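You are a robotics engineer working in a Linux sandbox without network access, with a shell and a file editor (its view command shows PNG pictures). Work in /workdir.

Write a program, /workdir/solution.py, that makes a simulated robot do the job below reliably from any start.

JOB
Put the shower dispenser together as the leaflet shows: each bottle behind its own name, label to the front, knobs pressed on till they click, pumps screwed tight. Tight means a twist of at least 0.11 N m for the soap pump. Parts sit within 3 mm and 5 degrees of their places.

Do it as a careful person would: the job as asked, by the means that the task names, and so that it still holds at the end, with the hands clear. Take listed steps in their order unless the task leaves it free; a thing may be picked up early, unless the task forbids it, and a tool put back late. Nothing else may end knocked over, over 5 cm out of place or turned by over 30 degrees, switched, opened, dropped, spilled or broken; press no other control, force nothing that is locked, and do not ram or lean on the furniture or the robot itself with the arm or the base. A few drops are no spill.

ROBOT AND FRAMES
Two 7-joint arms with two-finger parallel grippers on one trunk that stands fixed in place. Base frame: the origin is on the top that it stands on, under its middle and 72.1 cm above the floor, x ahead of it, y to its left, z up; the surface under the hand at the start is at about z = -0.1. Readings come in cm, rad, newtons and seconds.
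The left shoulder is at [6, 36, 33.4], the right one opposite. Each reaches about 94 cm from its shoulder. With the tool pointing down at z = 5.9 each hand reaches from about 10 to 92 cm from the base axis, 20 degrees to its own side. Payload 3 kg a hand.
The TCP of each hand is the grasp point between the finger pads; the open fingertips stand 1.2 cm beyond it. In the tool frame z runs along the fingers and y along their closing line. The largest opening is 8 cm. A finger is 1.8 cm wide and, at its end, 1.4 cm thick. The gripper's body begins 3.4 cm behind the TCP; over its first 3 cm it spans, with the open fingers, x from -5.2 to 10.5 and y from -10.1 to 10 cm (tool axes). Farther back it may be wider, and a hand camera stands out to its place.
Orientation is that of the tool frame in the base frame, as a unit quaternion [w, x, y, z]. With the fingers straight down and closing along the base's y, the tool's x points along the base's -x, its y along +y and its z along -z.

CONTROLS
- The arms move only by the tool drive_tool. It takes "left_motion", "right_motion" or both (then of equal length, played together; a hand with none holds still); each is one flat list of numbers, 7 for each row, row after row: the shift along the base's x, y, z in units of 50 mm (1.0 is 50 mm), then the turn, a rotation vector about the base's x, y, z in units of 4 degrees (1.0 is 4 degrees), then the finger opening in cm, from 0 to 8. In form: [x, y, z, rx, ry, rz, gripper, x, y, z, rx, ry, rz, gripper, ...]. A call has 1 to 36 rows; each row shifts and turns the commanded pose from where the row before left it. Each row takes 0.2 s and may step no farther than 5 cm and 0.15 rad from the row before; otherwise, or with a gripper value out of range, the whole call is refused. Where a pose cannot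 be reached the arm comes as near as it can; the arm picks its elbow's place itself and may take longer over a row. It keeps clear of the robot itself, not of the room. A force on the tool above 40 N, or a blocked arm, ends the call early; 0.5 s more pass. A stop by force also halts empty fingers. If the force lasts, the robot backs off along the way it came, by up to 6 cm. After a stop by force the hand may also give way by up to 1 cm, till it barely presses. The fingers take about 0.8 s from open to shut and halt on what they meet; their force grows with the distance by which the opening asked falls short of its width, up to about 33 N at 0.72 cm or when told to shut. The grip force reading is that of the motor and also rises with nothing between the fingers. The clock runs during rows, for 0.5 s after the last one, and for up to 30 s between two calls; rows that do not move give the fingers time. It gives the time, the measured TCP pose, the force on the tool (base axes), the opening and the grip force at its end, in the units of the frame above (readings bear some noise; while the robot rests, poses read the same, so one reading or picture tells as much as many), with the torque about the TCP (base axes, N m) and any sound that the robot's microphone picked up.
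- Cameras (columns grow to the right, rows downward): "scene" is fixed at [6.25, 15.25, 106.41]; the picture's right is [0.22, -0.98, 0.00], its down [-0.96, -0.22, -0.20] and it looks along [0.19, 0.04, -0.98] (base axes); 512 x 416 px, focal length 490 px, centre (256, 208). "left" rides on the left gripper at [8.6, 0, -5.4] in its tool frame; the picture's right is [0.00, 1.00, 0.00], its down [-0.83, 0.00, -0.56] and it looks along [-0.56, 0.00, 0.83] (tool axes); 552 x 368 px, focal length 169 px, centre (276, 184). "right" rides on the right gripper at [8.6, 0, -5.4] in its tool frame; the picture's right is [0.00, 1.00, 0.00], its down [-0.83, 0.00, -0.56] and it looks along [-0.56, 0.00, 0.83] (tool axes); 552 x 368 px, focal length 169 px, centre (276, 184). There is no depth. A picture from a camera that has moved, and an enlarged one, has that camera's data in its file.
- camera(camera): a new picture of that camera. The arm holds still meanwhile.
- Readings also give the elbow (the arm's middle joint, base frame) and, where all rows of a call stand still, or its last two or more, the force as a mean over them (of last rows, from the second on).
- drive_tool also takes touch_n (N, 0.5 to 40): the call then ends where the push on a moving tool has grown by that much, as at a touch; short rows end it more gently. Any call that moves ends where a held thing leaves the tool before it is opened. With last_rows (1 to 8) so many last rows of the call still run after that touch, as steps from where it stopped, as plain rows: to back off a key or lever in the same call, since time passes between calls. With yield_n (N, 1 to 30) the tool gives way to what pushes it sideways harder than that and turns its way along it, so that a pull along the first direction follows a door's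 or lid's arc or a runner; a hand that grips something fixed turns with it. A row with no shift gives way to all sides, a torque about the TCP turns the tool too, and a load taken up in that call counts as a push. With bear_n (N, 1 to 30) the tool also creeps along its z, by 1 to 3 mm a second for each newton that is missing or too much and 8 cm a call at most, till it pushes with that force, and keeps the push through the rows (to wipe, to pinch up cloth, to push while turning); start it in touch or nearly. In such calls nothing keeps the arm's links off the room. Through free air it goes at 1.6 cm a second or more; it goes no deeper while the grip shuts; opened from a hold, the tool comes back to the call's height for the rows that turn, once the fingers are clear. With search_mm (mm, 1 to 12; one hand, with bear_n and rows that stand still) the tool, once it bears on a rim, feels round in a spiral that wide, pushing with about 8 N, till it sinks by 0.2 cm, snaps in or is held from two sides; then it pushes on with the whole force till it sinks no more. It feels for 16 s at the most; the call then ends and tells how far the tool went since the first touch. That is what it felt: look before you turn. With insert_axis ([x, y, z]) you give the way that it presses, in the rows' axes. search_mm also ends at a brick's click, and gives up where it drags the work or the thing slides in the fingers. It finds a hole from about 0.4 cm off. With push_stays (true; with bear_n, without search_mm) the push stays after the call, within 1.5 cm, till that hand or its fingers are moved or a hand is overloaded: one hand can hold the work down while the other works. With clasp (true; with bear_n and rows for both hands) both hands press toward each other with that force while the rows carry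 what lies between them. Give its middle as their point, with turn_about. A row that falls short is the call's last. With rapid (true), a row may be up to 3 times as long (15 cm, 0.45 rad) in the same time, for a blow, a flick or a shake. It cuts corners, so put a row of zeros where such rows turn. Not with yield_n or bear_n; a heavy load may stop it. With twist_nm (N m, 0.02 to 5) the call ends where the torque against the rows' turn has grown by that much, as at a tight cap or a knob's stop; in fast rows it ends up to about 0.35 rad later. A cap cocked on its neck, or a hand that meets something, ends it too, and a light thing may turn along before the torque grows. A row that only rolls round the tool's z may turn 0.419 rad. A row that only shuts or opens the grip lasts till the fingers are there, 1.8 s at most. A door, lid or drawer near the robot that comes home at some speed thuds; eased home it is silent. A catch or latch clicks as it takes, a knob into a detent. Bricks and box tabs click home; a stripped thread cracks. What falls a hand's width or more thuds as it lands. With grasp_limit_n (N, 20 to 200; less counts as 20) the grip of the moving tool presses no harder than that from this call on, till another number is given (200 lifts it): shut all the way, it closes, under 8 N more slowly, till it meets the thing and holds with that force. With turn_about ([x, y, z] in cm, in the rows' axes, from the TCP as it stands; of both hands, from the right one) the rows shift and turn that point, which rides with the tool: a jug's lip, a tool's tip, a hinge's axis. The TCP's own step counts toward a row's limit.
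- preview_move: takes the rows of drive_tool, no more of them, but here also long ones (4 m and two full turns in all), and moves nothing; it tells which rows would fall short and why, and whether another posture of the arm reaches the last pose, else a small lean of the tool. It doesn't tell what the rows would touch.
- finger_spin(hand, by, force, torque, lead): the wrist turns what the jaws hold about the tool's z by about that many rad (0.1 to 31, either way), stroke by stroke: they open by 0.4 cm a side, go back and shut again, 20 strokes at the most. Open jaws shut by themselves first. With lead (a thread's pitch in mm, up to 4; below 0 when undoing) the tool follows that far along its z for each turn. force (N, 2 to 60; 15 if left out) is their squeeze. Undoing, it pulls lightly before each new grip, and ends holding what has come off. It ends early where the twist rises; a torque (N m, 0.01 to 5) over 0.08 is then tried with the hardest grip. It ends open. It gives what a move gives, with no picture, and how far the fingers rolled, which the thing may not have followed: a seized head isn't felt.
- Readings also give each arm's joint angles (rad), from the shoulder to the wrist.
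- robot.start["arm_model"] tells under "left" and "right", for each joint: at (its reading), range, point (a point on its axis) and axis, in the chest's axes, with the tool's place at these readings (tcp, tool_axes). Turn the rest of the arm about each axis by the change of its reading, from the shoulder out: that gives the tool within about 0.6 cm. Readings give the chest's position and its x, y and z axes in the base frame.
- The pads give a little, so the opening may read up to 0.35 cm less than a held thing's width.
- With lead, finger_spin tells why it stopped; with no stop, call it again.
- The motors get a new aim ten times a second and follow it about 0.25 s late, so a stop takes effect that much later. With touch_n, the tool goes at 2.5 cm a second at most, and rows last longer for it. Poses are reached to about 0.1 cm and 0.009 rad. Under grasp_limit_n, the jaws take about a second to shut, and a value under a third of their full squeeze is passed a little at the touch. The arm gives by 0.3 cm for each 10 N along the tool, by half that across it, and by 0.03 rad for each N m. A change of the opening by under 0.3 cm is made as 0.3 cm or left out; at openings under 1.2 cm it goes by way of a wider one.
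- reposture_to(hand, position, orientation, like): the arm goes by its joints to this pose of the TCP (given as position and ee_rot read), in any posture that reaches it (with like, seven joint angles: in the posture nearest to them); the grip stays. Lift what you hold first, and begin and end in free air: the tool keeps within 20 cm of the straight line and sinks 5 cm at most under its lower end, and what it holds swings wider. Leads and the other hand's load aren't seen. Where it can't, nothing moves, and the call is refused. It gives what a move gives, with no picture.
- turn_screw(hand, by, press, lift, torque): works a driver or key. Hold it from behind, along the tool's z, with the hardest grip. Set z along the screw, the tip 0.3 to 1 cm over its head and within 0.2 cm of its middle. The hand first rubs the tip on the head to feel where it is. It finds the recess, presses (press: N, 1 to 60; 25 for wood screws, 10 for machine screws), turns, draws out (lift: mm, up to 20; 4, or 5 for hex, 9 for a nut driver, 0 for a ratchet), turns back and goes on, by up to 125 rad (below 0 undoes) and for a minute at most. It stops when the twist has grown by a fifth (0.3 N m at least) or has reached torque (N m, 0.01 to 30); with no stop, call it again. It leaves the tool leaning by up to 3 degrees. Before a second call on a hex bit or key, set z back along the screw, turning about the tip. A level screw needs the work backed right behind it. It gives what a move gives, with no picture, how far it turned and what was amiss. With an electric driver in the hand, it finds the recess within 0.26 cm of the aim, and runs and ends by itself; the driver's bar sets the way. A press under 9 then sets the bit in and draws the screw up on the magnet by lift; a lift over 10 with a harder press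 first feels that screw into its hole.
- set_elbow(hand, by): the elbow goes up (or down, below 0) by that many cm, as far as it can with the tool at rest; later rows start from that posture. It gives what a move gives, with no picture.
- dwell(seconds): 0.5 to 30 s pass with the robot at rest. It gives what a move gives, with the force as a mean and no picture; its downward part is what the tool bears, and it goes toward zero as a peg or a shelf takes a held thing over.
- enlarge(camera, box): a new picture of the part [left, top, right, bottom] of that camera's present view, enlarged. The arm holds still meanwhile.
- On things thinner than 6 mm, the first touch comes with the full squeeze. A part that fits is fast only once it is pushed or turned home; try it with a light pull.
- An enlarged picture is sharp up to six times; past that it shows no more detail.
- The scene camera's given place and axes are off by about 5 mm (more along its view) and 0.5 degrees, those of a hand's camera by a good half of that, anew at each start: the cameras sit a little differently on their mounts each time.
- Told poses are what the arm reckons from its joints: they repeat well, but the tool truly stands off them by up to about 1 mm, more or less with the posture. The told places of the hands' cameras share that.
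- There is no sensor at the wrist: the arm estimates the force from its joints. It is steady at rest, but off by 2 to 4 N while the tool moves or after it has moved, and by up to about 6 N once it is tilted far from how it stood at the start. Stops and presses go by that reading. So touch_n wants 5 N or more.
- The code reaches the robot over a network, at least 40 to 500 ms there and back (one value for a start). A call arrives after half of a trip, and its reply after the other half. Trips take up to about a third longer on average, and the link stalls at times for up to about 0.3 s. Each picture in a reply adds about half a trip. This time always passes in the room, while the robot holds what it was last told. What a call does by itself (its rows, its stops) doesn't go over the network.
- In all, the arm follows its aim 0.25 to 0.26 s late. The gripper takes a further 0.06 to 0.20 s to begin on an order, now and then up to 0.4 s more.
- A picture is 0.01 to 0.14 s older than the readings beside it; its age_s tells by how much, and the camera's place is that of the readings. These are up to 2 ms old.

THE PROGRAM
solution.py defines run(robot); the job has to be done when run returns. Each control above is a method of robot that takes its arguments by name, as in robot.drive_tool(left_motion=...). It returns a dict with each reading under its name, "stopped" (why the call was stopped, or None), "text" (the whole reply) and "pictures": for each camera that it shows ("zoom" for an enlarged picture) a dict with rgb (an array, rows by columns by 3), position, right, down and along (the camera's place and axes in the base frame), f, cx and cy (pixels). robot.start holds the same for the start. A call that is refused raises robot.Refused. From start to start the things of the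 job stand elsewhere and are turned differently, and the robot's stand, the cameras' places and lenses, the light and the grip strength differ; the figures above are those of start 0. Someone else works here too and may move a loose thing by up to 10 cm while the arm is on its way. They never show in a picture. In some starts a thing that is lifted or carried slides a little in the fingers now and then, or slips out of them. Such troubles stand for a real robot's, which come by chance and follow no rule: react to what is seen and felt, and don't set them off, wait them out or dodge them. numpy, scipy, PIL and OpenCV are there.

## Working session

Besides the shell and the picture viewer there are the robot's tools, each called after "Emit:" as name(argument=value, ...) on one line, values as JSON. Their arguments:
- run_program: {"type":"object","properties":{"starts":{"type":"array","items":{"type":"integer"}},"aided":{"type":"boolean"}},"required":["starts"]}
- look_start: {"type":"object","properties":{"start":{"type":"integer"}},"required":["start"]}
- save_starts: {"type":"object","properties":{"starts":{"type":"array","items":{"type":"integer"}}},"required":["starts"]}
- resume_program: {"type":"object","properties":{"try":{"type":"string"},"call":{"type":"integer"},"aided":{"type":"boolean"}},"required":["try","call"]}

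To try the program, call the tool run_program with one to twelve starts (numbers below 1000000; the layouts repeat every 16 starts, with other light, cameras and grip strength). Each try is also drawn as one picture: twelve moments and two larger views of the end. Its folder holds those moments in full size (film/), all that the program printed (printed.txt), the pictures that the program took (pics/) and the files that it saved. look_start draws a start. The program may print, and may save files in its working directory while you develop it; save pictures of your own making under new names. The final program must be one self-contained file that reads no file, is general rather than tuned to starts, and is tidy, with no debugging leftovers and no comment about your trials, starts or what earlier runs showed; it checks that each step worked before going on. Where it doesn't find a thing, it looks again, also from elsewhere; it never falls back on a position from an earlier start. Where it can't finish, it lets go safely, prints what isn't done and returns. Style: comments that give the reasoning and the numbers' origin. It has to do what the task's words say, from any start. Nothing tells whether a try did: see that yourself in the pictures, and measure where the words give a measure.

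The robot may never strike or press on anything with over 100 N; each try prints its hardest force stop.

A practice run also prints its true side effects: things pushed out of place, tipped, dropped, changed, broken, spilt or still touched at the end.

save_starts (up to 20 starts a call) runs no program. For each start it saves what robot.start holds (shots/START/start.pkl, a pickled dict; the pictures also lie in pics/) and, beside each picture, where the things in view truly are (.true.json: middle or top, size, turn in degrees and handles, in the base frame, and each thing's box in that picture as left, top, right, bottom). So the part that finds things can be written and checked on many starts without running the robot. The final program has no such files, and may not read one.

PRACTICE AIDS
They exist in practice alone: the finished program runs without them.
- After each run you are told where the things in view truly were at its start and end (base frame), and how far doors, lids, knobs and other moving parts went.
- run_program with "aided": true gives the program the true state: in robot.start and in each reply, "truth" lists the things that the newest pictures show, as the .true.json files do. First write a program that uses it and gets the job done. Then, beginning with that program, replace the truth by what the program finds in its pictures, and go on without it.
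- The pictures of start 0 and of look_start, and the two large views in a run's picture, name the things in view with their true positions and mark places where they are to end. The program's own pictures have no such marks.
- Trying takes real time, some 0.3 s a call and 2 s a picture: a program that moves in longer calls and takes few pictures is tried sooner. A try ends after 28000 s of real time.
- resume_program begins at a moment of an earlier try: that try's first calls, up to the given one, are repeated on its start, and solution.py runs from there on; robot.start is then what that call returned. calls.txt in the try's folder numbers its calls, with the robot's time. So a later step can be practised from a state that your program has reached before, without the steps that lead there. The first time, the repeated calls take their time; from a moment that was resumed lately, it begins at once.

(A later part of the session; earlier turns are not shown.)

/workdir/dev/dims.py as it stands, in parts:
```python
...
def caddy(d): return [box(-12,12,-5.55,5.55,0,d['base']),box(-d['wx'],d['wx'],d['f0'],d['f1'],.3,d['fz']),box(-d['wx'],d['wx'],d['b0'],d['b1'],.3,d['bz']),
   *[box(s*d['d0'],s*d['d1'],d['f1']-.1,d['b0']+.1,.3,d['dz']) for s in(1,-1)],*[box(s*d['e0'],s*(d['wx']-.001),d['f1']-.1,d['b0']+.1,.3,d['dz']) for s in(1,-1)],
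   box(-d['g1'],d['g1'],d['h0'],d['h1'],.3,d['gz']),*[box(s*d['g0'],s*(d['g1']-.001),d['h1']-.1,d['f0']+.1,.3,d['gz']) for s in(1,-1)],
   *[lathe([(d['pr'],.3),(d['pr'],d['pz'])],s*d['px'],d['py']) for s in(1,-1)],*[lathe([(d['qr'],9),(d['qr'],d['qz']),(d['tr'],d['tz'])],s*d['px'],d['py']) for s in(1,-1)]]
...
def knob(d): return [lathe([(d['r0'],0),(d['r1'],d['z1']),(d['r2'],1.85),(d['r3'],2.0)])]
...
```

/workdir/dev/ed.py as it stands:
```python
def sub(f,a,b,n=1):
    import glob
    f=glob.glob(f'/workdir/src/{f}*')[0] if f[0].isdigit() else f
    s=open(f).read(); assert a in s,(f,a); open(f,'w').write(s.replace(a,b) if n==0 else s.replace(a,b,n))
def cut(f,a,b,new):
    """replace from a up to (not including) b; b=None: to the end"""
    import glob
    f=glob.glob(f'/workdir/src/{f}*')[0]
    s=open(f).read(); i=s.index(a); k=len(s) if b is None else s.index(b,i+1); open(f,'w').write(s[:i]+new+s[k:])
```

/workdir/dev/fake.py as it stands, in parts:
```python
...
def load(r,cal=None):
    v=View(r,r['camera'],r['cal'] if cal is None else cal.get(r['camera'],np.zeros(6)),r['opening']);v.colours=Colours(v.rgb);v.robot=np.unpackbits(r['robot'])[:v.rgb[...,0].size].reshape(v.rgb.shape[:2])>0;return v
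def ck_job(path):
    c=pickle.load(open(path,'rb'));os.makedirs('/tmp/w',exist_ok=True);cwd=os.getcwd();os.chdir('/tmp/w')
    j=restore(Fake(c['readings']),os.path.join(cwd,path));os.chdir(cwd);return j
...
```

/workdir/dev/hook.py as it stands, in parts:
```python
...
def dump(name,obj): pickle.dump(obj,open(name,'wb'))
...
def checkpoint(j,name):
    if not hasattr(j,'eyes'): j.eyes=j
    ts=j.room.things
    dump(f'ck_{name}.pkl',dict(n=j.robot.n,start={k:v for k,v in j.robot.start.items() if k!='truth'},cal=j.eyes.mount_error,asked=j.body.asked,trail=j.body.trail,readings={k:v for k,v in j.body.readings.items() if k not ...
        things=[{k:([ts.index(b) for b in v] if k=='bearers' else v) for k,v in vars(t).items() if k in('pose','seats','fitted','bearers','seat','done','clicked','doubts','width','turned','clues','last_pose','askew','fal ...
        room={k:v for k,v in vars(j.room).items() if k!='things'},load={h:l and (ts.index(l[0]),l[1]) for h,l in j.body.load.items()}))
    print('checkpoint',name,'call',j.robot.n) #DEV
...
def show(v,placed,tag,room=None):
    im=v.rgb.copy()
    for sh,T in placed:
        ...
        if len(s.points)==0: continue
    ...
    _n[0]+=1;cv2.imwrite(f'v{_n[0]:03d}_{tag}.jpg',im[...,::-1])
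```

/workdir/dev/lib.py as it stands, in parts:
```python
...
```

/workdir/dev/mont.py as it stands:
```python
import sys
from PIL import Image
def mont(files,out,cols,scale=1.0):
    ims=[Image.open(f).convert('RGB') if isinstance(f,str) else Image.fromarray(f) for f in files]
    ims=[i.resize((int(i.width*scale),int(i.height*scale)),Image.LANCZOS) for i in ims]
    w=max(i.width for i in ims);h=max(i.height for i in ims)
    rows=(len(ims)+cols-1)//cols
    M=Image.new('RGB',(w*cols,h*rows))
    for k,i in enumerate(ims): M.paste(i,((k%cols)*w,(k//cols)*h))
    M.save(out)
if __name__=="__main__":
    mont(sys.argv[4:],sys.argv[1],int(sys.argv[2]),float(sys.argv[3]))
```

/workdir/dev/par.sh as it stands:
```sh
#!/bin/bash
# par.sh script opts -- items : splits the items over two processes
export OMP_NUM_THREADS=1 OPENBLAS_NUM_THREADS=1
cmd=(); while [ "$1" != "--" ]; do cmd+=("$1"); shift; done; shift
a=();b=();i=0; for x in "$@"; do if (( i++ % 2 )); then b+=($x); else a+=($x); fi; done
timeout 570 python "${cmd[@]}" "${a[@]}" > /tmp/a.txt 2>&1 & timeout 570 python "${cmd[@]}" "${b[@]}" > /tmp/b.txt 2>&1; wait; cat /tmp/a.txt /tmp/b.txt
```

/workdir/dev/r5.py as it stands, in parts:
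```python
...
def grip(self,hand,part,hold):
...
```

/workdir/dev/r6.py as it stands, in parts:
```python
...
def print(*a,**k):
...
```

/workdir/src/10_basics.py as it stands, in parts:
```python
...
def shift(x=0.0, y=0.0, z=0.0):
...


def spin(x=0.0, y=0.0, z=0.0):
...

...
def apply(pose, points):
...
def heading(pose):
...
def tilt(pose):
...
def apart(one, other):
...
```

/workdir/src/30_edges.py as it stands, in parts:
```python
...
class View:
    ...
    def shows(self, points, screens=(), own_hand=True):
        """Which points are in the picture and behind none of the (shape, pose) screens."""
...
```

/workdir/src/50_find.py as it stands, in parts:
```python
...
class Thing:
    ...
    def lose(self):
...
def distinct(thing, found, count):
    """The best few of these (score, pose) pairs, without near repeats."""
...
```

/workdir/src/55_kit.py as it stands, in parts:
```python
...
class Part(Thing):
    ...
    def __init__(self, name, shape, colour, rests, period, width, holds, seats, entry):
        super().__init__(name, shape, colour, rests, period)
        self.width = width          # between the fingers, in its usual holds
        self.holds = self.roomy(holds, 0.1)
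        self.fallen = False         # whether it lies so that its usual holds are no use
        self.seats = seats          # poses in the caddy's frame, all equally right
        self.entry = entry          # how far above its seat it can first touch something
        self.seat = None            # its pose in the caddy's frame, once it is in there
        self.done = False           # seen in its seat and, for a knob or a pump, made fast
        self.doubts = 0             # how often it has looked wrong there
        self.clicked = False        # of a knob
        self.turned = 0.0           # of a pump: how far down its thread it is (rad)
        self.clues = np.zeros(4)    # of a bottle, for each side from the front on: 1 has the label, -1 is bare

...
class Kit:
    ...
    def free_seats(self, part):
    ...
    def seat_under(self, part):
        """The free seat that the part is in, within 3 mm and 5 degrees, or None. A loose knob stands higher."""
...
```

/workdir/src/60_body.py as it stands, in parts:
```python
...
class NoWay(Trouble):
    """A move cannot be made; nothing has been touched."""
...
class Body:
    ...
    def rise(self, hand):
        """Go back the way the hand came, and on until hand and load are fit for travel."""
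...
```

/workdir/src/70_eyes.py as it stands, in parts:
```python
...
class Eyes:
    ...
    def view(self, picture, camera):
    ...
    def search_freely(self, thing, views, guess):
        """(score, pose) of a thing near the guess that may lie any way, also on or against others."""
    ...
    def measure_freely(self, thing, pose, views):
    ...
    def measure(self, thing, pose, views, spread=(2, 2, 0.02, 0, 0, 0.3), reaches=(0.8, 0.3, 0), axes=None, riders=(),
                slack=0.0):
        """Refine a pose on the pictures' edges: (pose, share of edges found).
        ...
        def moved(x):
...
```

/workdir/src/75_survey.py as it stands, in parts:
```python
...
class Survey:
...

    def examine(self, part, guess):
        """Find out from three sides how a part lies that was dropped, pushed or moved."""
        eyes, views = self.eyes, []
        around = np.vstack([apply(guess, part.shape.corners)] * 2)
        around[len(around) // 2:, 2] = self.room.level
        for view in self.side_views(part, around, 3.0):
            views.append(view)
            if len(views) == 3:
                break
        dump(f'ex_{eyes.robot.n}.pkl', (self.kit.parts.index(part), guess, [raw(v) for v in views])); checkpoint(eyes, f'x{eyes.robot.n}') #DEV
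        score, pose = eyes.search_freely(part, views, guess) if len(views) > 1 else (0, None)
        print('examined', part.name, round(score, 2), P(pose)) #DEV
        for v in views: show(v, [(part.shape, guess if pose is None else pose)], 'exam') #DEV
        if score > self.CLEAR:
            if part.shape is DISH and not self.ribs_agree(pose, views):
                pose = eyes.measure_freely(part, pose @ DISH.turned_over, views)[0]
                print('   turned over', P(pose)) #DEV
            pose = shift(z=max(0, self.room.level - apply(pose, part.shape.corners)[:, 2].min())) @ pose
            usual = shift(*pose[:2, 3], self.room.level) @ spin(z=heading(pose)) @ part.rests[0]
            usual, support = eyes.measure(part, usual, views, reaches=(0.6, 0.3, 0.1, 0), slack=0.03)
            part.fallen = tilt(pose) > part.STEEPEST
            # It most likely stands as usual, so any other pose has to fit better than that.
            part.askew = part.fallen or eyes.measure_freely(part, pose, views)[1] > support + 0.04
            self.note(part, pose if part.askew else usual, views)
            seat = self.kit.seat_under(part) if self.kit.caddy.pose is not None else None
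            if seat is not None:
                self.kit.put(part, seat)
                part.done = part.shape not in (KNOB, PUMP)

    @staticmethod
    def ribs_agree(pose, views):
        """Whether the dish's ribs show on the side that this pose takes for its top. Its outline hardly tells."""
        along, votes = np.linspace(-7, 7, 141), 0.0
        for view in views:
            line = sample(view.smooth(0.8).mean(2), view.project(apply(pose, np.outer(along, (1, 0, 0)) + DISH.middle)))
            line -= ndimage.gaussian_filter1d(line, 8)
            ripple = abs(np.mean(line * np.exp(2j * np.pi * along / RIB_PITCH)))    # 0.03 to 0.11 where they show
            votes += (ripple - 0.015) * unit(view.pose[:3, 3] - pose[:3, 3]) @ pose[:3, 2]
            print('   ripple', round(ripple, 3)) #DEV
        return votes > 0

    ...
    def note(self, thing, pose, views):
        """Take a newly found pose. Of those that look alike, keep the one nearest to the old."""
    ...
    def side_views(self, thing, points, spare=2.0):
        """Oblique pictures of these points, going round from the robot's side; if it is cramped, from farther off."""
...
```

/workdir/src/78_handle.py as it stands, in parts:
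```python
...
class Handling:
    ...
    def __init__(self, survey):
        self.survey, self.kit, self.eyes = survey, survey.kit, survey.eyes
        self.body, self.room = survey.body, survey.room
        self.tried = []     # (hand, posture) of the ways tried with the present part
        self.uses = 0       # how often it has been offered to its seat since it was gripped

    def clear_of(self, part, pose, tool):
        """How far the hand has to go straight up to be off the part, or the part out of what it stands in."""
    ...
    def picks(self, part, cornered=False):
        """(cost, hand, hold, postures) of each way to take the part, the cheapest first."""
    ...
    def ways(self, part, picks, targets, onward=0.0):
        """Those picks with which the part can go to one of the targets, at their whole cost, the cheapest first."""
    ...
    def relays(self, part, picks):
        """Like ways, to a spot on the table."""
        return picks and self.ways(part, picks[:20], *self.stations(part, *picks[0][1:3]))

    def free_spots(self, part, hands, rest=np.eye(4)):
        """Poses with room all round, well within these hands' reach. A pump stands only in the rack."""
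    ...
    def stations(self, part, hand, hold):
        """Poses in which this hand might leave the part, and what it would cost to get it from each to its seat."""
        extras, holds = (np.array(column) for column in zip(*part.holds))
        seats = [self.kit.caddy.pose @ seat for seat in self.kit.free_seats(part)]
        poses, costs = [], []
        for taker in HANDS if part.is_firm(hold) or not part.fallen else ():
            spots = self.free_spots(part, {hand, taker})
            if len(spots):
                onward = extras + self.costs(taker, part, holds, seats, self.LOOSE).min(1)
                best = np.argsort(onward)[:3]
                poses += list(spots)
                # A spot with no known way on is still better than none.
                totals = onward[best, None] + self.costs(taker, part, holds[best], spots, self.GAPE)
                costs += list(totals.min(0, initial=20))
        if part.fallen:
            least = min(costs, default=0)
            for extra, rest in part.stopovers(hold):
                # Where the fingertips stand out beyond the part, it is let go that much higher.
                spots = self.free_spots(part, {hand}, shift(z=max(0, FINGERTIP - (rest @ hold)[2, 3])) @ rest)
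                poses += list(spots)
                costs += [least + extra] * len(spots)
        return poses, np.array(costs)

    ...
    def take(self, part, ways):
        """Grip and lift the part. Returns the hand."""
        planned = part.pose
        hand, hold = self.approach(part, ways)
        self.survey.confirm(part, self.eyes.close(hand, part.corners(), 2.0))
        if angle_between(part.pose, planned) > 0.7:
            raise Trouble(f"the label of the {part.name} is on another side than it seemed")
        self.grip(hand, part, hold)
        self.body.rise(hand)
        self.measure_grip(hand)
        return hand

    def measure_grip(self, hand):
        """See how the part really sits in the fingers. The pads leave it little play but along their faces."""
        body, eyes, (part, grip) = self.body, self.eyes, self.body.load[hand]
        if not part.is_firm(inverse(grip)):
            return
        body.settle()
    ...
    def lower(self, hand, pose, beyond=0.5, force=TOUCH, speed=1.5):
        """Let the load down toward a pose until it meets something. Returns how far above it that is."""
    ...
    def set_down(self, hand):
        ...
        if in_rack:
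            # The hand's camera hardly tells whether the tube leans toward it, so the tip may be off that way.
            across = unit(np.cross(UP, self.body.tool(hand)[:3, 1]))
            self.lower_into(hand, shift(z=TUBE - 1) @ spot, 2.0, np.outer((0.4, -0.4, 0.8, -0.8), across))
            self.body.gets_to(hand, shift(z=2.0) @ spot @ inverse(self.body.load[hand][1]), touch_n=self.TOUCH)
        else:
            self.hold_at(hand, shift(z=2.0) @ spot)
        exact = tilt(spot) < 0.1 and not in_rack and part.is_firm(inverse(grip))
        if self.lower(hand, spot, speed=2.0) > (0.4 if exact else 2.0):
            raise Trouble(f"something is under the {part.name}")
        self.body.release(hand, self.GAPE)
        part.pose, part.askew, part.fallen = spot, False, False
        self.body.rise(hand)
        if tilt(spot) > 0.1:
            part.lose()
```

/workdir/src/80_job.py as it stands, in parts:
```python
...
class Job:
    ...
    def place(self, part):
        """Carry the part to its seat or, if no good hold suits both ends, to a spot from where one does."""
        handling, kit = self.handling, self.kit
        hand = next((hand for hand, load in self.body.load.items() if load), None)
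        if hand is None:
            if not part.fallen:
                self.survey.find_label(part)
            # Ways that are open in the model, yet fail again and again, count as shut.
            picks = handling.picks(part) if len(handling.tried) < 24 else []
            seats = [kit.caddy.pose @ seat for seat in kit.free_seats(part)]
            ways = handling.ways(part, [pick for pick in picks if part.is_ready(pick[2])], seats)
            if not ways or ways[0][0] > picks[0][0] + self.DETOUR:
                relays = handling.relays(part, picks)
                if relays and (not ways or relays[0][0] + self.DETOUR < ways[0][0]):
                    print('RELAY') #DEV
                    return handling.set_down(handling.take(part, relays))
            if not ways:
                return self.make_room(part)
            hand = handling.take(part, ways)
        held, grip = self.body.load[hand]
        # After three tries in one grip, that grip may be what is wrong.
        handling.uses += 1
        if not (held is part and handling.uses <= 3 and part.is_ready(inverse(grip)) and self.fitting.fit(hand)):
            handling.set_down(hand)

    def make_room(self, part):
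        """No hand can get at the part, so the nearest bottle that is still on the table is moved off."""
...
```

```bash
cd /workdir/dev && cat > /tmp/t2.py <<'EOF'
from fake import *
import lib
lib.show=lambda *a:None;lib.print=lambda *a,**k:None
for f in sys.argv[1:]:
    n=int(f.split('_')[-1][:-4]);d=os.path.dirname(f)
    try: j=ck_job(f'{d}/ck_x{n}.pkl')
    except Exception: continue
    if j.kit.caddy.pose is None: continue
    i,guess,vs=pickle.load(open(f,'rb'));E=j.eyes;vs0=vs;vs=None
    part=j.kit.parts[i]
    for _,pose in distinct(part,[(0,j.kit.caddy.pose@s) for s in j.kit.free_seats(part)],9):
        if np.linalg.norm((pose-guess)[:2,3])>14: continue
        vs=vs or [load(v) for v in vs0]
        p2,s2=E.measure(part,pose,vs,(0.1,0.1,0.1,0,0,0),(0.2,0),slack=.03)
        builtins.print(d[8:],n,part.name,round(np.linalg.norm((pose-guess)[:2,3]),1),round(s2,2),round(apart(p2,pose),2),[round(E.measure(part,p2,[v],(0.03,)*3+(0,)*3,(0,))[1],2) for v in vs],[round(v.shows(apply(pose,part.shape.points)).mean(),1) for v in vs],flush=True)
EOF
export PYTHONPATH=$PYTHONPATH:.; ls ../runs/*/ex_*.pkl | wc -l; ./par.sh /tmp/t2.py -- $(ls ../runs/0[34]*/ex_*.pkl | grep -v "045_start203/ex_[1-9][0-9][0-9][0-9]") | sort | head -80
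```

```text
404
032_start0 491 second pump 4.9 0.42 0.52 [0.43, 0.42, 0.43] [np.float64(1.0), np.float64(1.0), np.float64(1.0)]
032_start0 491 second pump 8.2 0.35 0.22 [0.38, 0.31, 0.36] [np.float64(1.0), np.float64(1.0), np.float64(0.9)]
032_start0 583 second pump 4.9 0.41 0.49 [0.43, 0.39, 0.41] [np.float64(1.0), np.float64(1.0), np.float64(1.0)]
032_start0 583 second pump 8.2 0.35 0.19 [0.41, 0.27, 0.38] [np.float64(1.0), np.float64(1.0), np.float64(0.9)]
032_start0 662 second pump 4.9 0.42 0.49 [0.44, 0.4, 0.43] [np.float64(1.0), np.float64(1.0), np.float64(1.0)]
032_start0 662 second pump 8.2 0.35 0.24 [0.38, 0.3, 0.38] [np.float64(1.0), np.float64(1.0), np.float64(0.9)]
032_start0 741 second pump 4.9 0.41 0.47 [0.42, 0.38, 0.42] [np.float64(1.0), np.float64(1.0), np.float64(1.0)]
032_start0 741 second pump 8.2 0.36 0.31 [0.4, 0.31, 0.4] [np.float64(1.0), np.float64(1.0), np.float64(0.9)]
032_start0 820 second pump 4.9 0.4 0.47 [0.43, 0.35, 0.42] [np.float64(1.0), np.float64(1.0), np.float64(1.0)]
032_start0 820 second pump 8.2 0.36 0.19 [0.38, 0.31, 0.39] [np.float64(1.0), np.float64(1.0), np.float64(0.9)]
032_start12 332 first knob 11.7 0.14 0.04 [0.0, 0.14, 0.0] [np.float64(0.0), np.float64(1.0), np.float64(0.0)]
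032_start12 430 second knob 0.0 0.82 0.24 [0.81, 0.82, 0.85] [np.float64(1.0), np.float64(1.0), np.float64(1.0)]
032_start12 534 second knob 0.0 0.82 0.27 [0.76, 0.84, 0.86] [np.float64(1.0), np.float64(1.0), np.float64(1.0)]
032_start13 1123 second knob 2.1 0.31 0.49 [0.29, 0.41, 0.28] [np.float64(1.0), np.float64(1.0), np.float64(1.0)]
032_start13 607 second knob 2.1 0.31 0.43 [0.24, 0.46, 0.22] [np.float64(1.0), np.float64(1.0), np.float64(1.0)]
032_start13 759 second knob 2.1 0.28 0.43 [0.21, 0.4, 0.23] [np.float64(1.0), np.float64(1.0), np.float64(1.0)]
032_start13 872 second knob 2.1 0.29 0.44 [0.23, 0.43, 0.21] [np.float64(1.0), np.float64(1.0), np.float64(1.0)]
032_start13 997 second knob 2.1 0.3 0.42 [0.25, 0.41, 0.26] [np.float64(1.0), np.float64(1.0), np.float64(1.0)]
032_start2 1035 second knob 11.1 0.81 0.25 [0.77, 0.83, 0.86] [np.float64(1.0), np.float64(1.0), np.float64(0.6)]
032_start2 1152 second knob 11.1 0.79 0.24 [0.78, 0.78, 0.84] [np.float64(1.0), np.float64(1.0), np.float64(0.5)]
032_start2 1270 second knob 11.1 0.81 0.25 [0.79, 0.8, 0.86] [np.float64(1.0), np.float64(1.0), np.float64(0.5)]
032_start2 1375 second knob 11.1 0.8 0.26 [0.74, 0.84, 0.85] [np.float64(1.0), np.float64(1.0), np.float64(0.5)]
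032_start2 1493 second knob 11.1 0.78 0.25 [0.71, 0.83, 0.84] [np.float64(1.0), np.float64(1.0), np.float64(0.5)]
032_start2 316 first knob 0.0 0.83 0.27 [0.86, 0.83, 0.82] [np.float64(1.0), np.float64(1.0), np.float64(1.0)]
032_start2 429 first knob 11.8 0.0 0.0 [0.0, 0.0, 0.0] [np.float64(0.0), np.float64(0.0), np.float64(0.0)]
032_start2 479 first knob 0.0 0.83 0.26 [0.83, 0.85, 0.82] [np.float64(1.0), np.float64(1.0), np.float64(1.0)]
032_start2 615 first knob 0.0 0.8 0.28 [0.77, 0.82, 0.82] [np.float64(1.0), np.float64(1.0), np.float64(1.0)]
032_start2 769 first knob 0.0 0.81 0.26 [0.8, 0.82, 0.82] [np.float64(1.0), np.float64(1.0), np.float64(1.0)]
032_start2 913 first knob 0.0 0.82 0.26 [0.81, 0.85, 0.81] [np.float64(1.0), np.float64(1.0), np.float64(1.0)]
032_start3 391 second knob 7.6 0.08 0.08 [0.0, 0.0, 0.08] [np.float64(0.0), np.float64(0.0), np.float64(1.0)]
032_start3 423 first pump 12.4 0.31 0.05 [0.31, 0.0, 0.0] [np.float64(0.2), np.float64(0.2), np.float64(0.0)]
032_start9 127 drip dish 5.2 0.47 0.58 [0.4, 0.39, 0.83] [np.float64(1.0), np.float64(1.0), np.float64(0.9)]
035_start39 157 drip dish 0.5 0.68 0.42 [0.6, 0.77, 0.72] [np.float64(1.0), np.float64(0.7), np.float64(1.0)]
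039_start111 132 drip dish 9.5 0.34 0.18 [0.3, 0.26, 0.58] [np.float64(0.7), np.float64(1.0), np.float64(0.6)]
041_start112 139 drip dish 0.7 0.56 0.14 [0.49, 0.63, 0.55] [np.float64(1.0), np.float64(1.0), np.float64(1.0)]
041_start112 86 drip dish 2.2 0.53 0.47 [0.47, 0.58, 0.58] [np.float64(1.0), np.float64(1.0), np.float64(1.0)]
041_start116 132 drip dish 4.5 0.44 0.45 [0.47, 0.38, 0.48] [np.float64(1.0), np.float64(1.0), np.float64(0.8)]
041_start117 177 drip dish 0.2 0.42 0.34 [0.43, 0.36, 0.52] [np.float64(0.9), np.float64(1.0), np.float64(1.0)]
043_start1005 122 drip dish 3.0 0.35 0.29 [0.35, 0.41, 0.3] [np.float64(1.0), np.float64(1.0), np.float64(1.0)]
044_start1016 124 drip dish 6.7 0.37 0.49 [0.4, 0.33, 0.65] [np.float64(0.9), np.float64(1.0), np.float64(0.8)]
044_start1022 234 shampoo bottle 9.3 0.48 0.15 [0.0, 0.48, 0.0] [np.float64(0.0), np.float64(0.3), np.float64(0.0)]
044_start1022 356 shampoo bottle 0.0 0.5 0.8 [0.36, 0.62, 0.58] [np.float64(1.0), np.float64(1.0), np.float64(1.0)]
045_start200 86 drip dish 0.0 0.78 0.1 [0.77, 0.79, 0.78] [np.float64(1.0), np.float64(1.0), np.float64(1.0)]
045_start202 257 body wash bottle 0.1 0.8 0.06 [0.81, 0.81, 0.78] [np.float64(1.0), np.float64(1.0), np.float64(1.0)]
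045_start203 211 conditioner bottle 0.1 0.8 0.06 [0.81, 0.78, 0.8] [np.float64(1.0), np.float64(1.0), np.float64(1.0)]
045_start203 569 second knob 0.1 0.8 0.1 [0.86, 0.69, 0.86] [np.float64(1.0), np.float64(1.0), np.float64(1.0)]
045_start203 626 second knob 8.0 0.86 0.01 [0.86, 0.0, 0.0] [np.float64(0.1), np.float64(0.0), np.float64(0.0)]
045_start203 808 second knob 8.0 0.85 0.01 [0.85, 0.0, 0.0] [np.float64(0.1), np.float64(0.0), np.float64(0.0)]
045_start203 82 drip dish 11.0 0.36 0.48 [0.31, 0.3, 0.59] [np.float64(0.6), np.float64(0.7), np.float64(0.5)]
045_start203 971 second knob 8.0 0.86 0.0 [0.86, 0.0, 0.0] [np.float64(0.1), np.float64(0.0), np.float64(0.0)]
045_start204 411 conditioner bottle 0.1 0.42 0.28 [0.5, 0.48, 0.28] [np.float64(1.0), np.float64(1.0), np.float64(1.0)]
045_start205 126 shampoo bottle 0.1 0.78 0.21 [0.81, 0.75, 0.79] [np.float64(1.0), np.float64(1.0), np.float64(1.0)]
045_start205 185 conditioner bottle 0.1 0.37 0.46 [0.22, 0.5, 0.39] [np.float64(1.0), np.float64(1.0), np.float64(1.0)]
045_start205 278 conditioner bottle 0.1 0.37 0.25 [0.28, 0.44, 0.37] [np.float64(1.0), np.float64(1.0), np.float64(1.0)]
045_start205 368 conditioner bottle 0.1 0.41 0.21 [0.38, 0.45, 0.34] [np.float64(1.0), np.float64(1.0), np.float64(1.0)]
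045_start205 458 conditioner bottle 0.1 0.35 0.24 [0.27, 0.46, 0.3] [np.float64(1.0), np.float64(1.0), np.float64(1.0)]
045_start205 515 conditioner bottle 4.2 0.21 0.17 [0.23, 0.25, 0.16] [np.float64(0.6), np.float64(1.0), np.float64(0.8)]
045_start205 789 second knob 11.3 0.0 0.0 [0.0, 0.0, 0.0] [np.float64(0.0), np.float64(0.0), np.float64(0.0)]
045_start206 114 drip dish 0.0 0.76 0.18 [0.77, 0.78, 0.75] [np.float64(1.0), np.float64(0.6), np.float64(1.0)]
```

```bash
cd /workdir; grep -n "heard\|snap" runs/045_start203/trace.txt | cut -c1-260 | tail; sed -n 566,578p runs/045_start203/trace.txt | cut -c1-260; cat dev/hook.py | head -70
```

```text
69:56 105.5 drive_tool {'left_motion': ([0.03, -0.02, 6.56, -0.02, -0.01, -0.02], 3, 1.4), 'touch_n': 12.0} -> [24.75, -14.57, 27.88] F [-0.2, 1.0, 1.9] M [-0.19, 0.05, -0.01] w 1.4 0.0 heard: thud
212:189 341.6 drive_tool {'left_motion': ([-0.01, 0.0, -11.04, -0.12, 0.04, 0.14], 5, 3.5700000000000003), 'touch_n': 12.0} -> [37.83, -16.81, 22.38] F [0.7, -0.6, 1.8] M [-0.05, 0.17, 0.16] w 3.57 0.1 heard: thud
538:498 870.0 drive_tool {'right_motion': ([-0.02, -0.04, -0.13, 0.0, 0.0, 0.0], 1, 0.0)} -> [38.96, -6.16, 11.6] F [0.0, -3.6, 19.2] M [-0.28, 0.08, -0.12] w 1.76 36.9 heard: snap
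525 924.0 dwell {'seconds': 0.5} -> [45.55, -50.27, 48.03] F [0.4, -1.7, 0.2] M [-0.01, -0.19, -0.09] w 7.97 0.1 
526 None enlarge {'camera': 'left', 'box': [214, 213, 347, 302]} -> None F None M None w None None 
527 926.8 reposture_to {'hand': 'right', 'position': [54.88, -53.76, 48.0], 'like': [-0.35, -0.13, -0.0, 1.84, -0.0, 1.43, -0.0]} -> [54.84, -53.71, 47.96] F [1.0, 0.6, 1.1] M [-0.3, -0.14, -0.26] w 7.97 0.1 
528 928.6 reposture_to {'hand': 'left', 'position': [37.26, -33.8, 23.74], 'like': [0.56, 0.84, 0.81, 1.38, -0.58, 0.95, 0.24]} -> [37.31, -33.81, 23.76] F [-2.5, -0.2, 0.1] M [-0.14, -0.29, 0.07] w 1.81 36.8 
529 930.6 reposture_to {'hand': 'left', 'position': [36.65, -27.62, 20.15], 'like': [1.02, 0.55, 0.11, 1.68, -0.08, 0.77, 0.01]} -> [36.68, -27.56, 20.18] F [-1.5, 0.2, 1.0] M [-0.19, -0.21, -0.12] w 1.81 37.2 
530 None preview_move {'left_motion': ([-0.03, -0.06, -0.03, 0.02, -0.03, -0.05], 16, 0.0)} -> None F None M None w None None every row is in reach
531 933.1 drive_tool {'left_motion': ([-0.02, -0.04, -4.09, 0.01, -0.02, -0.03], 2, 3.01), 'touch_n': 12.0} -> [36.63, -27.7, 16.03] F [-1.4, 0.1, 1.4] M [-0.13, -0.08, 0.08] w 3.01 0.1 
   TRUTH lock knob [36.7, -27.7, 11.0] -126.0 0
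532 934.8 dwell {'seconds': 1} -> [54.85, -53.71, 47.97] F [1.1, 0.4, 1.2] M [-0.27, -0.16, -0.22] w 7.97 0.0 
533 936.5 drive_tool {'left_motion': ([0.0, 0.0, 0.0, 0.0, 0.0, 0.0], 3, 0.0)} -> [36.64, -27.69, 16.04] F [-1.4, 0.0, 1.4] M [-0.1, -0.08, 0.09] w 0.0 28.4 
534 938.2 drive_tool {'left_motion': ([0.0, 0.0, 0.0, 0.0, 0.0, 0.0], 4, 1.0)} -> [36.64, -27.69, 16.04] F [-1.5, 0.0, 1.4] M [-0.09, -0.07, 0.06] w 0.99 0.1 
535 940.5 drive_tool {'left_motion': ([0.0, 0.0, 4.14, 0.0, 0.0, 0.0], 2, 1.0), 'touch_n': 12.0} -> [36.65, -27.68, 20.16] F [-1.6, -1.0, 0.1] M [0.08, -0.24, -0.03] w 0.99 0.0 
536 943.6 reposture_to {'hand': 'left', 'position': [54.85, 18.24, 34.0], 'like': [0.35, -0.09, 0.0, 2.15, 0.0, 1.08, 0.0]} -> [54.91, 18.17, 33.99] F [-2.6, -1.7, -0.8] M [0.02, -0.17, 0.04] w 0.99 0.0 
# ---- development hooks (never in the final file)
import pickle, time, sys
np.set_printoptions(precision=2,suppress=True,linewidth=200)
import builtins,linecache
_log=open('log.txt','w') if __name__ not in('lib','__main__') else None
def print(*a,**k):
    if 'file' in k or _log is None: return builtins.print(*a,**k)
    builtins.print(*a,file=_log,flush=True);f=sys._getframe(1)
    if not linecache.getline(f.f_code.co_filename,f.f_lineno).rstrip().endswith('#DEV'): builtins.print(' '.join(map(str,a))[:130])
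def dump(name,obj): pickle.dump(obj,open(name,'wb'))
def raw(v): return dict(rgb=v.rgb,f=v.f,cx=v.centre[0]+.5,cy=v.centre[1]+.5,position=v.told[:3,3],right=v.told[:3,0],down=v.told[:3,1],along=v.told[:3,2],camera=v.camera,opening=v.opening,robot=np.packbits(v.robot),cal=v.mount_error.copy())
def P(T): return 'None' if T is None else f"[{T[0,3]:.2f} {T[1,3]:.2f} {T[2,3]:.2f} yaw {np.degrees(heading(T)):.1f} tilt {np.degrees(tilt(T)):.1f}]"
class Proxy:
    """counts calls; keeps the first start on resume"""
    def __init__(s,robot,start=None,n=0):
        s._r=robot; s.start=start or robot.start; s.Refused=robot.Refused; s.n=n; s.seen={}; s.last={}; s.log=open('trace.txt','w')
    def __getattr__(s,k):
        def f(**a):
            s.n+=1
            try: r=getattr(s._r,k)(**a)
            except s.Refused as e:
                s.n-=1;print('   ',s.n,k,s.last.get(a.get('hand','')+'_joint angles'),'REFUSED',e,{x:np.round(v,2).tolist() if isinstance(v,list) else v for x,v in a.items() if 'motion' not in x and x!='orientation'},file=s.log,flush=True); raise
            h=a.get('hand') or ('left' if 'left_motion' in a else 'right')
            b={x:(np.round(np.reshape(v,(-1,7)).sum(0)[:6]*[5,5,5,4,4,4],2).tolist(),len(v)//7,v[-1]) if 'motion' in x else np.round(v,2).tolist() if isinstance(v,list) else v for x,v in a.items() if x not in('orientation',)}
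            rest=' | '.join(l for l in r['text'].split('\n') if not l.startswith(('left_','right_','chest','t:','truth','stops so far','head pan','left joints allow','right joints allow')))[:400] if k not in('camera','enlarge') else ''
            print(s.n,r.get('t'),k,b,'->',r.get(h+'_position'),'F',r.get(h+'_ft_force'),'M',r.get(h+'_ft_torque'),'w',r.get(h+'_gripper_width'),r.get(h+'_grasp_force'),rest,file=s.log,flush=True)
            for t in r.get('truth') or []:
                old=s.seen.setdefault(t['name'],[]);c=np.array(t['centre'])
                if not any(np.linalg.norm(c-o[0])<.35 and abs(t.get('tilt',0)-o[1])<4 for o in old):
                    old.append((c,t.get('tilt',0)))
                    if not any(s.last.get(x+'_grasp_force',0)>8 and np.linalg.norm(c-s.last[x+'_position'])<9 for x in HANDS) or 'heard' in r['text']: print('   TRUTH',t['name'],t['centre'],t['yaw'],t.get('tilt'),file=s.log,flush=True)
            s.last.update(r)
            return r
        return f
def checkpoint(j,name):
    if not hasattr(j,'eyes'): j.eyes=j
    ts=j.room.things
    dump(f'ck_{name}.pkl',dict(n=j.robot.n,start={k:v for k,v in j.robot.start.items() if k!='truth'},cal=j.eyes.mount_error,asked=j.body.asked,trail=j.body.trail,readings={k:v for k,v in j.body.readings.items() if k not in('pictures','truth')},
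        things=[{k:([ts.index(b) for b in v] if k=='bearers' else v) for k,v in vars(t).items() if k in('pose','seats','fitted','bearers','seat','done','clicked','doubts','width','turned','clues','last_pose','askew','fallen')} for t in ts],
        room={k:v for k,v in vars(j.room).items() if k!='things'},load={h:l and (ts.index(l[0]),l[1]) for h,l in j.body.load.items()}))
    print('checkpoint',name,'call',j.robot.n) #DEV
def restore(robot,path):
    c=pickle.load(open(path,'rb'));j=Job(Proxy(robot,c['start'],c['n']));ts=j.room.things
    for t,d in zip(ts,c['things']):
        for k,v in d.items():
            if k=='facing': t.clues=np.array([1.,0,0,0])*v; t.done=d.get('seat') is not None
            elif k=='last_seen': t.last_pose=None if v is None else frame(v-t.shape.middle)
            elif k!='width': setattr(t,k,[ts[i] for i in v] if k=='bearers' else v)
    vars(j.room).update(c['room']);j.body.asked=c['asked'];j.body.catches=sum(k.clicked for k in j.kit.knobs);j.body.trail=c.get('trail',j.body.trail);j.body.readings.update(c['readings']);j.body.readings.update(robot.start)
    for h in HANDS:
        j.eyes.mount_error[h][:]=c['cal'][h];l=c['load'][h];j.body.load[h]=l and (ts[l[0]],l[1])
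    return j
_n=[0]
def show(v,placed,tag,room=None):
    im=v.rgb.copy()
    for sh,T in placed:
        s=Sighting(v,sh,lambda x:inverse(v.pose)@T,[p for p in room.placed() if p[1] is not T] if room else ());s.search(None,0)
        if len(s.points)==0: continue
        for p,q in zip(s.start,s.pull(s.moved(None),max(1,.025*s.px_per_cm))[1]): cv2.circle(im,tuple((p*8).astype(int)),7,(0,255,0) if q>.4 else (0,80,255),-1,cv2.LINE_AA,3)
    _n[0]+=1;cv2.imwrite(f'v{_n[0]:03d}_{tag}.jpg',im[...,::-1])
```

```bash
cd /workdir; grep -v "trial\|review\|checkpoint\|POSTURE\|press\|turned \|nozzle\|   caddy\|legs" runs/045_start206/log.txt | cut -c1-150 | sed -n '/INDUCED.*pump/,$p' | head -90
```

```text
INDUCED second pump call 448
second pump: the second pump slipped out of the fingers
TROUBLE at call 450
seek second pump 0.43 [5.80 -16.58 1.36 yaw 122.1 tilt 90.0]
examined second pump 0.62 [6.65 -17.58 1.29 yaw 95.0 tilt 90.0]
RELAY
take second pump left 14.64 [0.18 0.08 1.20 yaw -97.5 tilt 105.1] [ 0.94  0.65  0.5   2.33 -0.06  0.08 -1.07]
   no way reposture_to was refused: it found no way there; nothing moved
take second pump left 14.99 [0.18 0.08 1.20 yaw 82.5 tilt 105.1] [1.19 0.59 0.35 2.29 0.61 0.13 1.55]
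   confirm [6.53 -17.56 1.48 yaw 93.6 tilt 90.6] 0.69
   width 3.61
   station [51.13 34.50 1.35 yaw 71.9 tilt 90.0]
   lowered [0.13 0.05 -0.01 yaw 0.3 tilt 0.5] [1.2 0.9 0.6] True
seek second pump 0.41 [51.22 34.46 1.35 yaw 97.3 tilt 90.0]
examined second pump 0.61 [51.31 34.42 1.31 yaw 69.9 tilt 90.3]
RELAY
take second pump left 10.75 [0.19 0.08 1.20 yaw 22.2 tilt 108.4] [ 0.09  0.52 -0.03  2.25 -0.12  0.69 -0.17]
   confirm [51.30 34.47 1.46 yaw 69.2 tilt 90.6] 0.71
   width 3.22
second pump: the second pump slipped out of the fingers
TROUBLE at call 543
seek second pump 0.4 [51.46 35.59 1.35 yaw 93.8 tilt 90.0]
examined second pump 0.6 [51.56 35.52 1.33 yaw 66.3 tilt 90.4]
RELAY
take second pump left 11.0 [0.19 0.08 1.20 yaw -157.7 tilt 108.4] [ 0.    0.52  0.04  2.25 -0.21  0.7  -3.32]
   confirm [51.48 35.49 1.40 yaw 61.6 tilt 92.1] 0.69
   width 3.22
   grip [-0.05  0.01  0.03] [ 0.56  1.79 -0.41] 0.76
   station [43.12 -43.56 9.16 yaw 131.9 tilt 0.0]
   rack [-0.00 -0.11 0.00 yaw -0.3 tilt 0.0]
   grip [0.04 0.   0.01] [-0.11  0.09 -0.14] 0.77
   lowered [0.08 -0.04 -0.44 yaw 0.1 tilt 0.3] [-0.7 -1.5 -0.4] False
   lowered [-0.24 0.31 2.78 yaw -0.6 tilt 0.7] [0.3 0.2 0.5] True
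second pump: something is under the second pump
TROUBLE at call 594
   station [51.70 32.08 1.35 yaw 131.9 tilt 90.0]
   grip [-0.02  0.03 -0.02] [-0.03 -1.09  0.35] 0.75
   lowered [0.00 -0.01 0.02 yaw 0.1 tilt 0.2] [-1.1 -0.1 -0.2] True
seek second pump 0.38 [51.82 32.24 1.35 yaw 158.0 tilt 90.0]
examined second pump 0.59 [51.76 32.24 1.33 yaw 131.0 tilt 90.3]
RELAY
take second pump left 11.38 [0.19 0.08 1.20 yaw -157.9 tilt 91.2] [ 0.05  0.46  0.02  2.45  0.04  0.25 -2.39]
   confirm [51.78 32.16 1.40 yaw 127.0 tilt 91.9] 0.74
   width 3.19
   grip [-0.07  0.07  0.01] [ 0.64 -0.18 -0.09] 0.67
   station [51.09 33.21 1.35 yaw 101.9 tilt 90.0]
   grip [ 0.01 -0.06  0.  ] [-0.18 -0.29  0.01] 0.68
   lowered [-0.01 -0.04 0.08 yaw -0.1 tilt 0.3] [-0.3 -1.4  0.7] True
seek second pump 0.35 [51.30 32.74 1.35 yaw 129.3 tilt 90.0]
examined second pump 0.58 [51.29 32.72 1.29 yaw 102.1 tilt 90.3]
RELAY
take second pump left 11.36 [0.19 0.07 1.20 yaw 21.3 tilt 91.2] [ 0.1   0.46 -0.02  2.45  0.07  0.26  0.23]
   confirm [51.29 32.75 1.39 yaw 99.3 tilt 91.3] 0.73
   width 3.19
   grip [-0.03  0.09  0.02] [-0.03  0.   -0.19] 0.76
   station [51.13 34.50 1.35 yaw 71.9 tilt 90.0]
   grip [-0.    0.01  0.02] [ 0.01 -0.01 -0.13] 0.75
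   lowered [-0.04 -0.05 0.06 yaw 0.2 tilt 0.1] [ 0.3 -1.9  0.8] True
seek second pump 0.4 [50.71 33.98 1.35 yaw 98.8 tilt 90.0]
examined second pump 0.61 [50.79 33.95 1.32 yaw 71.4 tilt 90.3]
RELAY
take second pump left 10.61 [0.18 0.08 1.20 yaw 22.4 tilt 108.4] [ 0.09  0.51 -0.02  2.26 -0.1   0.69 -0.15]
   confirm [50.73 34.03 1.49 yaw 71.5 tilt 90.3] 0.69
   width 3.22
   grip [-0.1  -0.03  0.08] [ 0.17 -0.15 -0.49] 0.69
   station [50.65 47.54 1.35 yaw 41.9 tilt 90.0]
   grip [-0.07  0.04  0.02] [0.36 0.17 0.25] 0.74
   lowered [-0.01 0.02 0.02 yaw 0.2 tilt 0.4] [ 0.  -0.5  0.7] True
seek second pump 0.53 [50.63 47.66 1.35 yaw 69.2 tilt 90.0]
examined second pump 0.62 [50.60 47.54 1.25 yaw 42.6 tilt 89.8]
RELAY
take second pump left 11.39 [0.18 0.08 1.20 yaw -156.8 tilt 108.4] [ 0.87  0.84 -0.9   2.3   0.73  0.64  1.72]
   confirm [50.55 47.55 1.36 yaw 36.7 tilt 92.2] 0.67
   width 3.22
   grip [-0.02  0.11 -0.02] [ 1.14  2.04 -0.86] 0.79
   station [54.17 47.43 1.35 yaw -48.1 tilt 90.0]
   grip [-0.    0.01 -0.04] [ 0.09 -0.09  0.06] 0.78
   lowered [0.02 0.00 0.04 yaw 0.2 tilt 0.3] [-1.4 -0.5  0.1] True
seek second pump 0.5 [54.32 47.37 1.35 yaw -21.9 tilt 90.0]
examined second pump 0.68 [54.18 47.33 1.24 yaw -48.0 tilt 89.8]
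RELAY
take second pump left 10.71 [0.18 0.08 1.20 yaw 22.8 tilt 117.0] [ 0.44  0.66 -0.54  2.57 -0.   -0.36 -2.36]
   confirm [54.27 47.28 1.45 yaw -49.9 tilt 90.6] 0.7
   width 3.22
   grip [-0.11  0.11  0.05] [-0.44 -0.44 -0.45] 0.72
   station [43.01 -43.57 9.16 yaw 131.9 tilt 0.0]
   rack [-0.27 -0.10 0.00 yaw -0.1 tilt 0.0]
   grip [-0.01  0.   -0.01] [ 0.05 -0.16 -0.23] 0.73
   lowered [-0.03 -0.01 -0.47 yaw -0.4 tilt 0.2] [-0.1 -2.4  0.7] False
   lowered [-0.02 -0.12 1.74 yaw 0.2 tilt 0.4] [ 0.5 -4.  -0.6] True
```

```bash
cd /workdir/dev && python - <<'EOF'
from ed import *
cut('75','''    def examine(self, part, guess):''','''    @staticmethod
    def ribs_agree''','''    def examine(self, part, guess):
        """Find out from three sides how a part lies that was dropped, pushed or moved."""
        around = np.vstack([apply(guess, part.shape.corners)] * 2)
        around[len(around) // 2:, 2] = self.room.level
        views = list(itertools.islice(self.side_views(part, around, 3.0), 3))
        dump(f'ex_{self.eyes.robot.n}.pkl', (self.kit.parts.index(part), guess, [raw(v) for v in views])); checkpoint(self.eyes, f'x{self.eyes.robot.n}') #DEV
        known = self.kit.caddy.pose is not None
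        if len(views) > 1 and not (known and self.find_in_seat(part, views)):
            self.find_anyhow(part, guess, views)
        seat = self.kit.seat_under(part) if known and part.pose is not None else None
        # A dish that has dropped in may rest with one end on the lip. Pictures hardly tell, so it is laid in anew.
        if seat is not None and (part.shape is not DISH or part.doubts):
            self.kit.put(part, seat)
            part.done = part.shape not in (KNOB, PUMP)
            part.clicked = part.shape is KNOB and self.body.catches > sum(knob.clicked for knob in self.kit.knobs)

    def find_in_seat(self, part, views):
        """Colours tell little in a seat, but edges do: a full one shows over 0.75 of them, an empty one under 0.6."""
        for _, seat in distinct(part, [(0, self.kit.caddy.pose @ seat) for seat in self.kit.free_seats(part)], 3):
            pose, support = self.eyes.measure(part, seat, views, (0.1, 0.1, 0.1, 0, 0, 0), (0.2, 0), slack=0.03)
            print('   in seat?', part.name, round(support, 2), P(pose)) #DEV
            if support > 0.68 and all(view.shows(apply(pose, part.shape.points)).mean() > 0.4 for view in views):
                part.askew, part.fallen = True, False
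                self.note(part, pose, views)
                return True
        return False

    def find_anyhow(self, part, guess, views):
        """Look for a part that may lie any way near the guess."""
        eyes = self.eyes
        score, pose = eyes.search_freely(part, views, guess)
        print('examined', part.name, round(score, 2), P(pose)) #DEV
        for v in views: show(v, [(part.shape, pose)], 'exam') #DEV
        if score < self.CLEAR:
            return
        if part.shape is DISH and not self.ribs_agree(pose, views):
            pose = eyes.measure_freely(part, pose @ DISH.turned_over, views)[0]
            print('   turned over', P(pose)) #DEV
        pose = shift(z=max(0, self.room.level - apply(pose, part.shape.corners)[:, 2].min())) @ pose
        usual = shift(*pose[:2, 3], self.room.level) @ spin(z=heading(pose)) @ part.rests[0]
        usual, support = eyes.measure(part, usual, views, reaches=(0.6, 0.3, 0.1, 0), slack=0.03)
        part.fallen = tilt(pose) > part.STEEPEST
        # It most likely stands as usual, so any other pose has to fit better than that.
        part.askew = part.fallen or eyes.measure_freely(part, pose, views)[1] > support + 0.04
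        self.note(part, pose if part.askew else usual, views)

''')
sub('78','''        self.uses = 0       # how often it has been offered to its seat since it was gripped
''','''        self.uses = 0       # how often it has been offered to its seat since it was gripped
        self.misses = 0     # how often the fingers have failed to get hold of something
''')
sub('78','''        self.grip(hand, part, hold)
        self.body.rise(hand)
''','''        try:
            self.grip(hand, part, hold)
        except Trouble:
            # It may not lie as it seemed, all the more if that isn't its usual way.
            self.misses += 1
            if part.askew or self.misses % 2 == 0:
                part.lose()
            raise
        self.body.rise(hand)
''')
sub('78','''        return picks and self.ways(part, picks[:20], *self.stations(part, *picks[0][1:3]))''',
'''        best = [pick for hand in HANDS for pick in [pick for pick in picks if pick[1] == hand][:16]]
        return picks and self.ways(part, best, *self.stations(part, *picks[0][1:3]))''')
sub('78','''                spots = self.free_spots(part, {hand}, shift(z=max(0, FINGERTIP - (rest @ hold)[2, 3])) @ rest)
                poses += list(spots)
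                costs += [least + extra] * len(spots)''','''                spots = self.free_spots(part, HANDS, shift(z=max(0, FINGERTIP - (rest @ hold)[2, 3])) @ rest)
                poses += list(spots)
                # The more stopovers it has had, the less is to be hoped from another.
                costs += [least + extra * (1 + part.layovers)] * len(spots)''')
sub('78','''        if self.lower(hand, spot, speed=2.0) > (0.4 if exact else 2.0):''','''        if self.lower(hand, spot, speed=2.0) > (0.4 if exact else TUBE / 2 if in_rack else 2.0):''')
sub('78','''        if tilt(spot) > 0.1:
            part.lose()''','''        part.layovers = part.layovers + 1 if tilt(spot) > 0.1 else 0
        if part.layovers:
            part.lose()''')
sub('55','''        self.seats = seats ''','''        self.layovers = 0           # how often in a row it has been left on the table otherwise than upright
        self.seats = seats ''')
sub('80','''            if not ways:
                return self.make_room(part)''','''            if not ways and part.askew and not part.fallen:
                part.fallen = True
                raise NoWay(f"the {part.name} lies too much askew for its usual holds")
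            if not ways:
                return self.make_room(part)''')
EOF
cat kfall.py; cat kslide.py | head -40
```

```text
# offline kinematic run with all bottles, knobs and pumps fallen over near their places: python kfall.py [-v] seed layouts...
from kin import *
def topple(j,t,rng):
    for _ in range(200):
        rest=t.rests[1+rng.integers(len(t.rests)-1)]
        if t.shape is DISH and rng.uniform()<.7: rest=resting(DISH,spin(x=np.pi))
        if t.shape is BAR: rest=t.rests[2]
        if t.shape is KNOB and rng.uniform()<.25: rest=shift(z=KNOB_HIGH)@spin(x=np.pi)
        T=shift(*(t.pose[:2,3]+rng.uniform(0,12)*unit(rng.normal(size=2))),j.room.level)@spin(z=rng.uniform(0,7))@rest
        pts=apply(T,t.shape.points)
        if Blocks(j.room.placed([t])+j.body.fixed).gap(pts[None],np.zeros(len(pts)))[0]>0.1 and over(j,T[:3,3],8): break
    t.pose=T;t.askew=t.fallen=True
if __name__=='__main__':
    args=sys.argv[1:];out=quiet('-v' in args)
    if '-v' in args: args.remove('-v')
    only=None
    if args[0]=='-o': only=int(args[1]);args=args[2:]
    for s in map(int,args[1:]):
        j=kin_job(s,0);t0=time.time();res=[];ok='OK';j.ATTEMPTS=5
        def locate(*things):
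            for t in things:
                if t.pose is None and isinstance(t,Slab) and tilt(t.last_pose)<1.1 and abs(t.last_pose[2,1])<.1: t.askew=t.fallen=False;t.pose=shift(*t.last_pose[:2,3],j.room.level)@spin(z=heading(t.last_pose))
                if t.pose is None: t.askew=t.fallen=tilt(t.last_pose)>.5;t.pose=t.last_pose if t.fallen else shift(*t.last_pose[:2,3],j.room.level)
                if t.shape is KNOB and 1.7<tilt(t.pose)<2.5: t.pose=shift(*t.pose[:2,3],j.room.level)@spin(z=heading(t.pose))@t.rests[1]
        j.survey.locate=locate
        for i,t in enumerate(j.kit.parts):
            out.clear();rng=np.random.default_rng([s,int(args[0]),i])
            if i not in (0,1,4,5,6,7,9) or only not in(None,i): j.kit.put(t,j.kit.free_seats(t)[0]);continue
            topple(j,t,rng);where=f'({t.middle[0]:.0f},{t.middle[1]:.0f},{np.degrees(tilt(t.pose)):.0f})'
            if not j.assemble(t):
                ok='FAIL';j.body.load={h:None for h in HANDS};j.kit.put(t,j.kit.free_seats(t)[0]);out.insert(0,'x: FAILED')
            res.append(f'\n   {i} '+t.name.split()[-1][:2]+where+' '+brief(out))
        builtins.print(s,ok,f'[{j.robot.n} calls {j.robot.swings} swings {time.time()-t0:.0f}s]',''.join(res),flush=True)
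# offline: every part swings in the fingers once. python kslide.py seed layouts
from kin import *
args=sys.argv[1:];out=quiet('-v' in args)
if '-v' in args: args.remove('-v')
seed=int(args[0]);only=None
if args[1].startswith('p'): only=[int(c) for c in args[1][1:]];args.pop(1)
for s in map(int,args[1:]):
    j=kin_job(s);t0=time.time();res=[];ok='OK';rng=np.random.default_rng([s,seed]);b=j.body;todo={};j.ATTEMPTS=8
    def slide(hand):
        part,grip=b.load[hand]
        if part in todo and part.is_firm(inverse(grip)):
            a=todo.pop(part)
            for k in range(20):
                g=spin(y=a)@grip
                if part.roomy([(0,inverse(g))],0): break
                a*=.85
            out.append(f'x: sw{a:.2f}');b.load[hand]=part,g;part.pose=b.tool(hand)@g;raise Trouble('.')
    j.handling.measure_grip=slide
    def seek(t,rev):
        T=t.last_pose;a=tilt(T)
        if a<(1.2 if isinstance(t,Slab) else .6): t.pose=shift(*T[:2,3],j.room.level)@spin(z=heading(T));t.fallen=t.askew=False
        else: t.pose=T;t.fallen=t.askew=True
    j.survey.seek=seek
    for i,t in enumerate(j.kit.parts):
        out.clear();todo[t]=rng.choice([-1,1])*rng.uniform(.2,1.1 if isinstance(t,Slab) else .7)
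        if only and i not in only: j.kit.put(t,j.kit.free_seats(t)[0]);continue
        if not j.assemble(t,8):
            ok='FAIL';j.body.load={h:None for h in HANDS};j.kit.put(t,j.kit.free_seats(t)[0]);out.insert(0,'x: FAILED')
        res.append(t.name.split()[-1][:2]+' '+brief(out).replace('!. ','').replace('ght to its place as it is held','').replace('t to its place as it is held','')[:90])
    builtins.print(s,ok,' | '.join(res),f'[{time.time()-t0:.0f}s]',flush=True)
```

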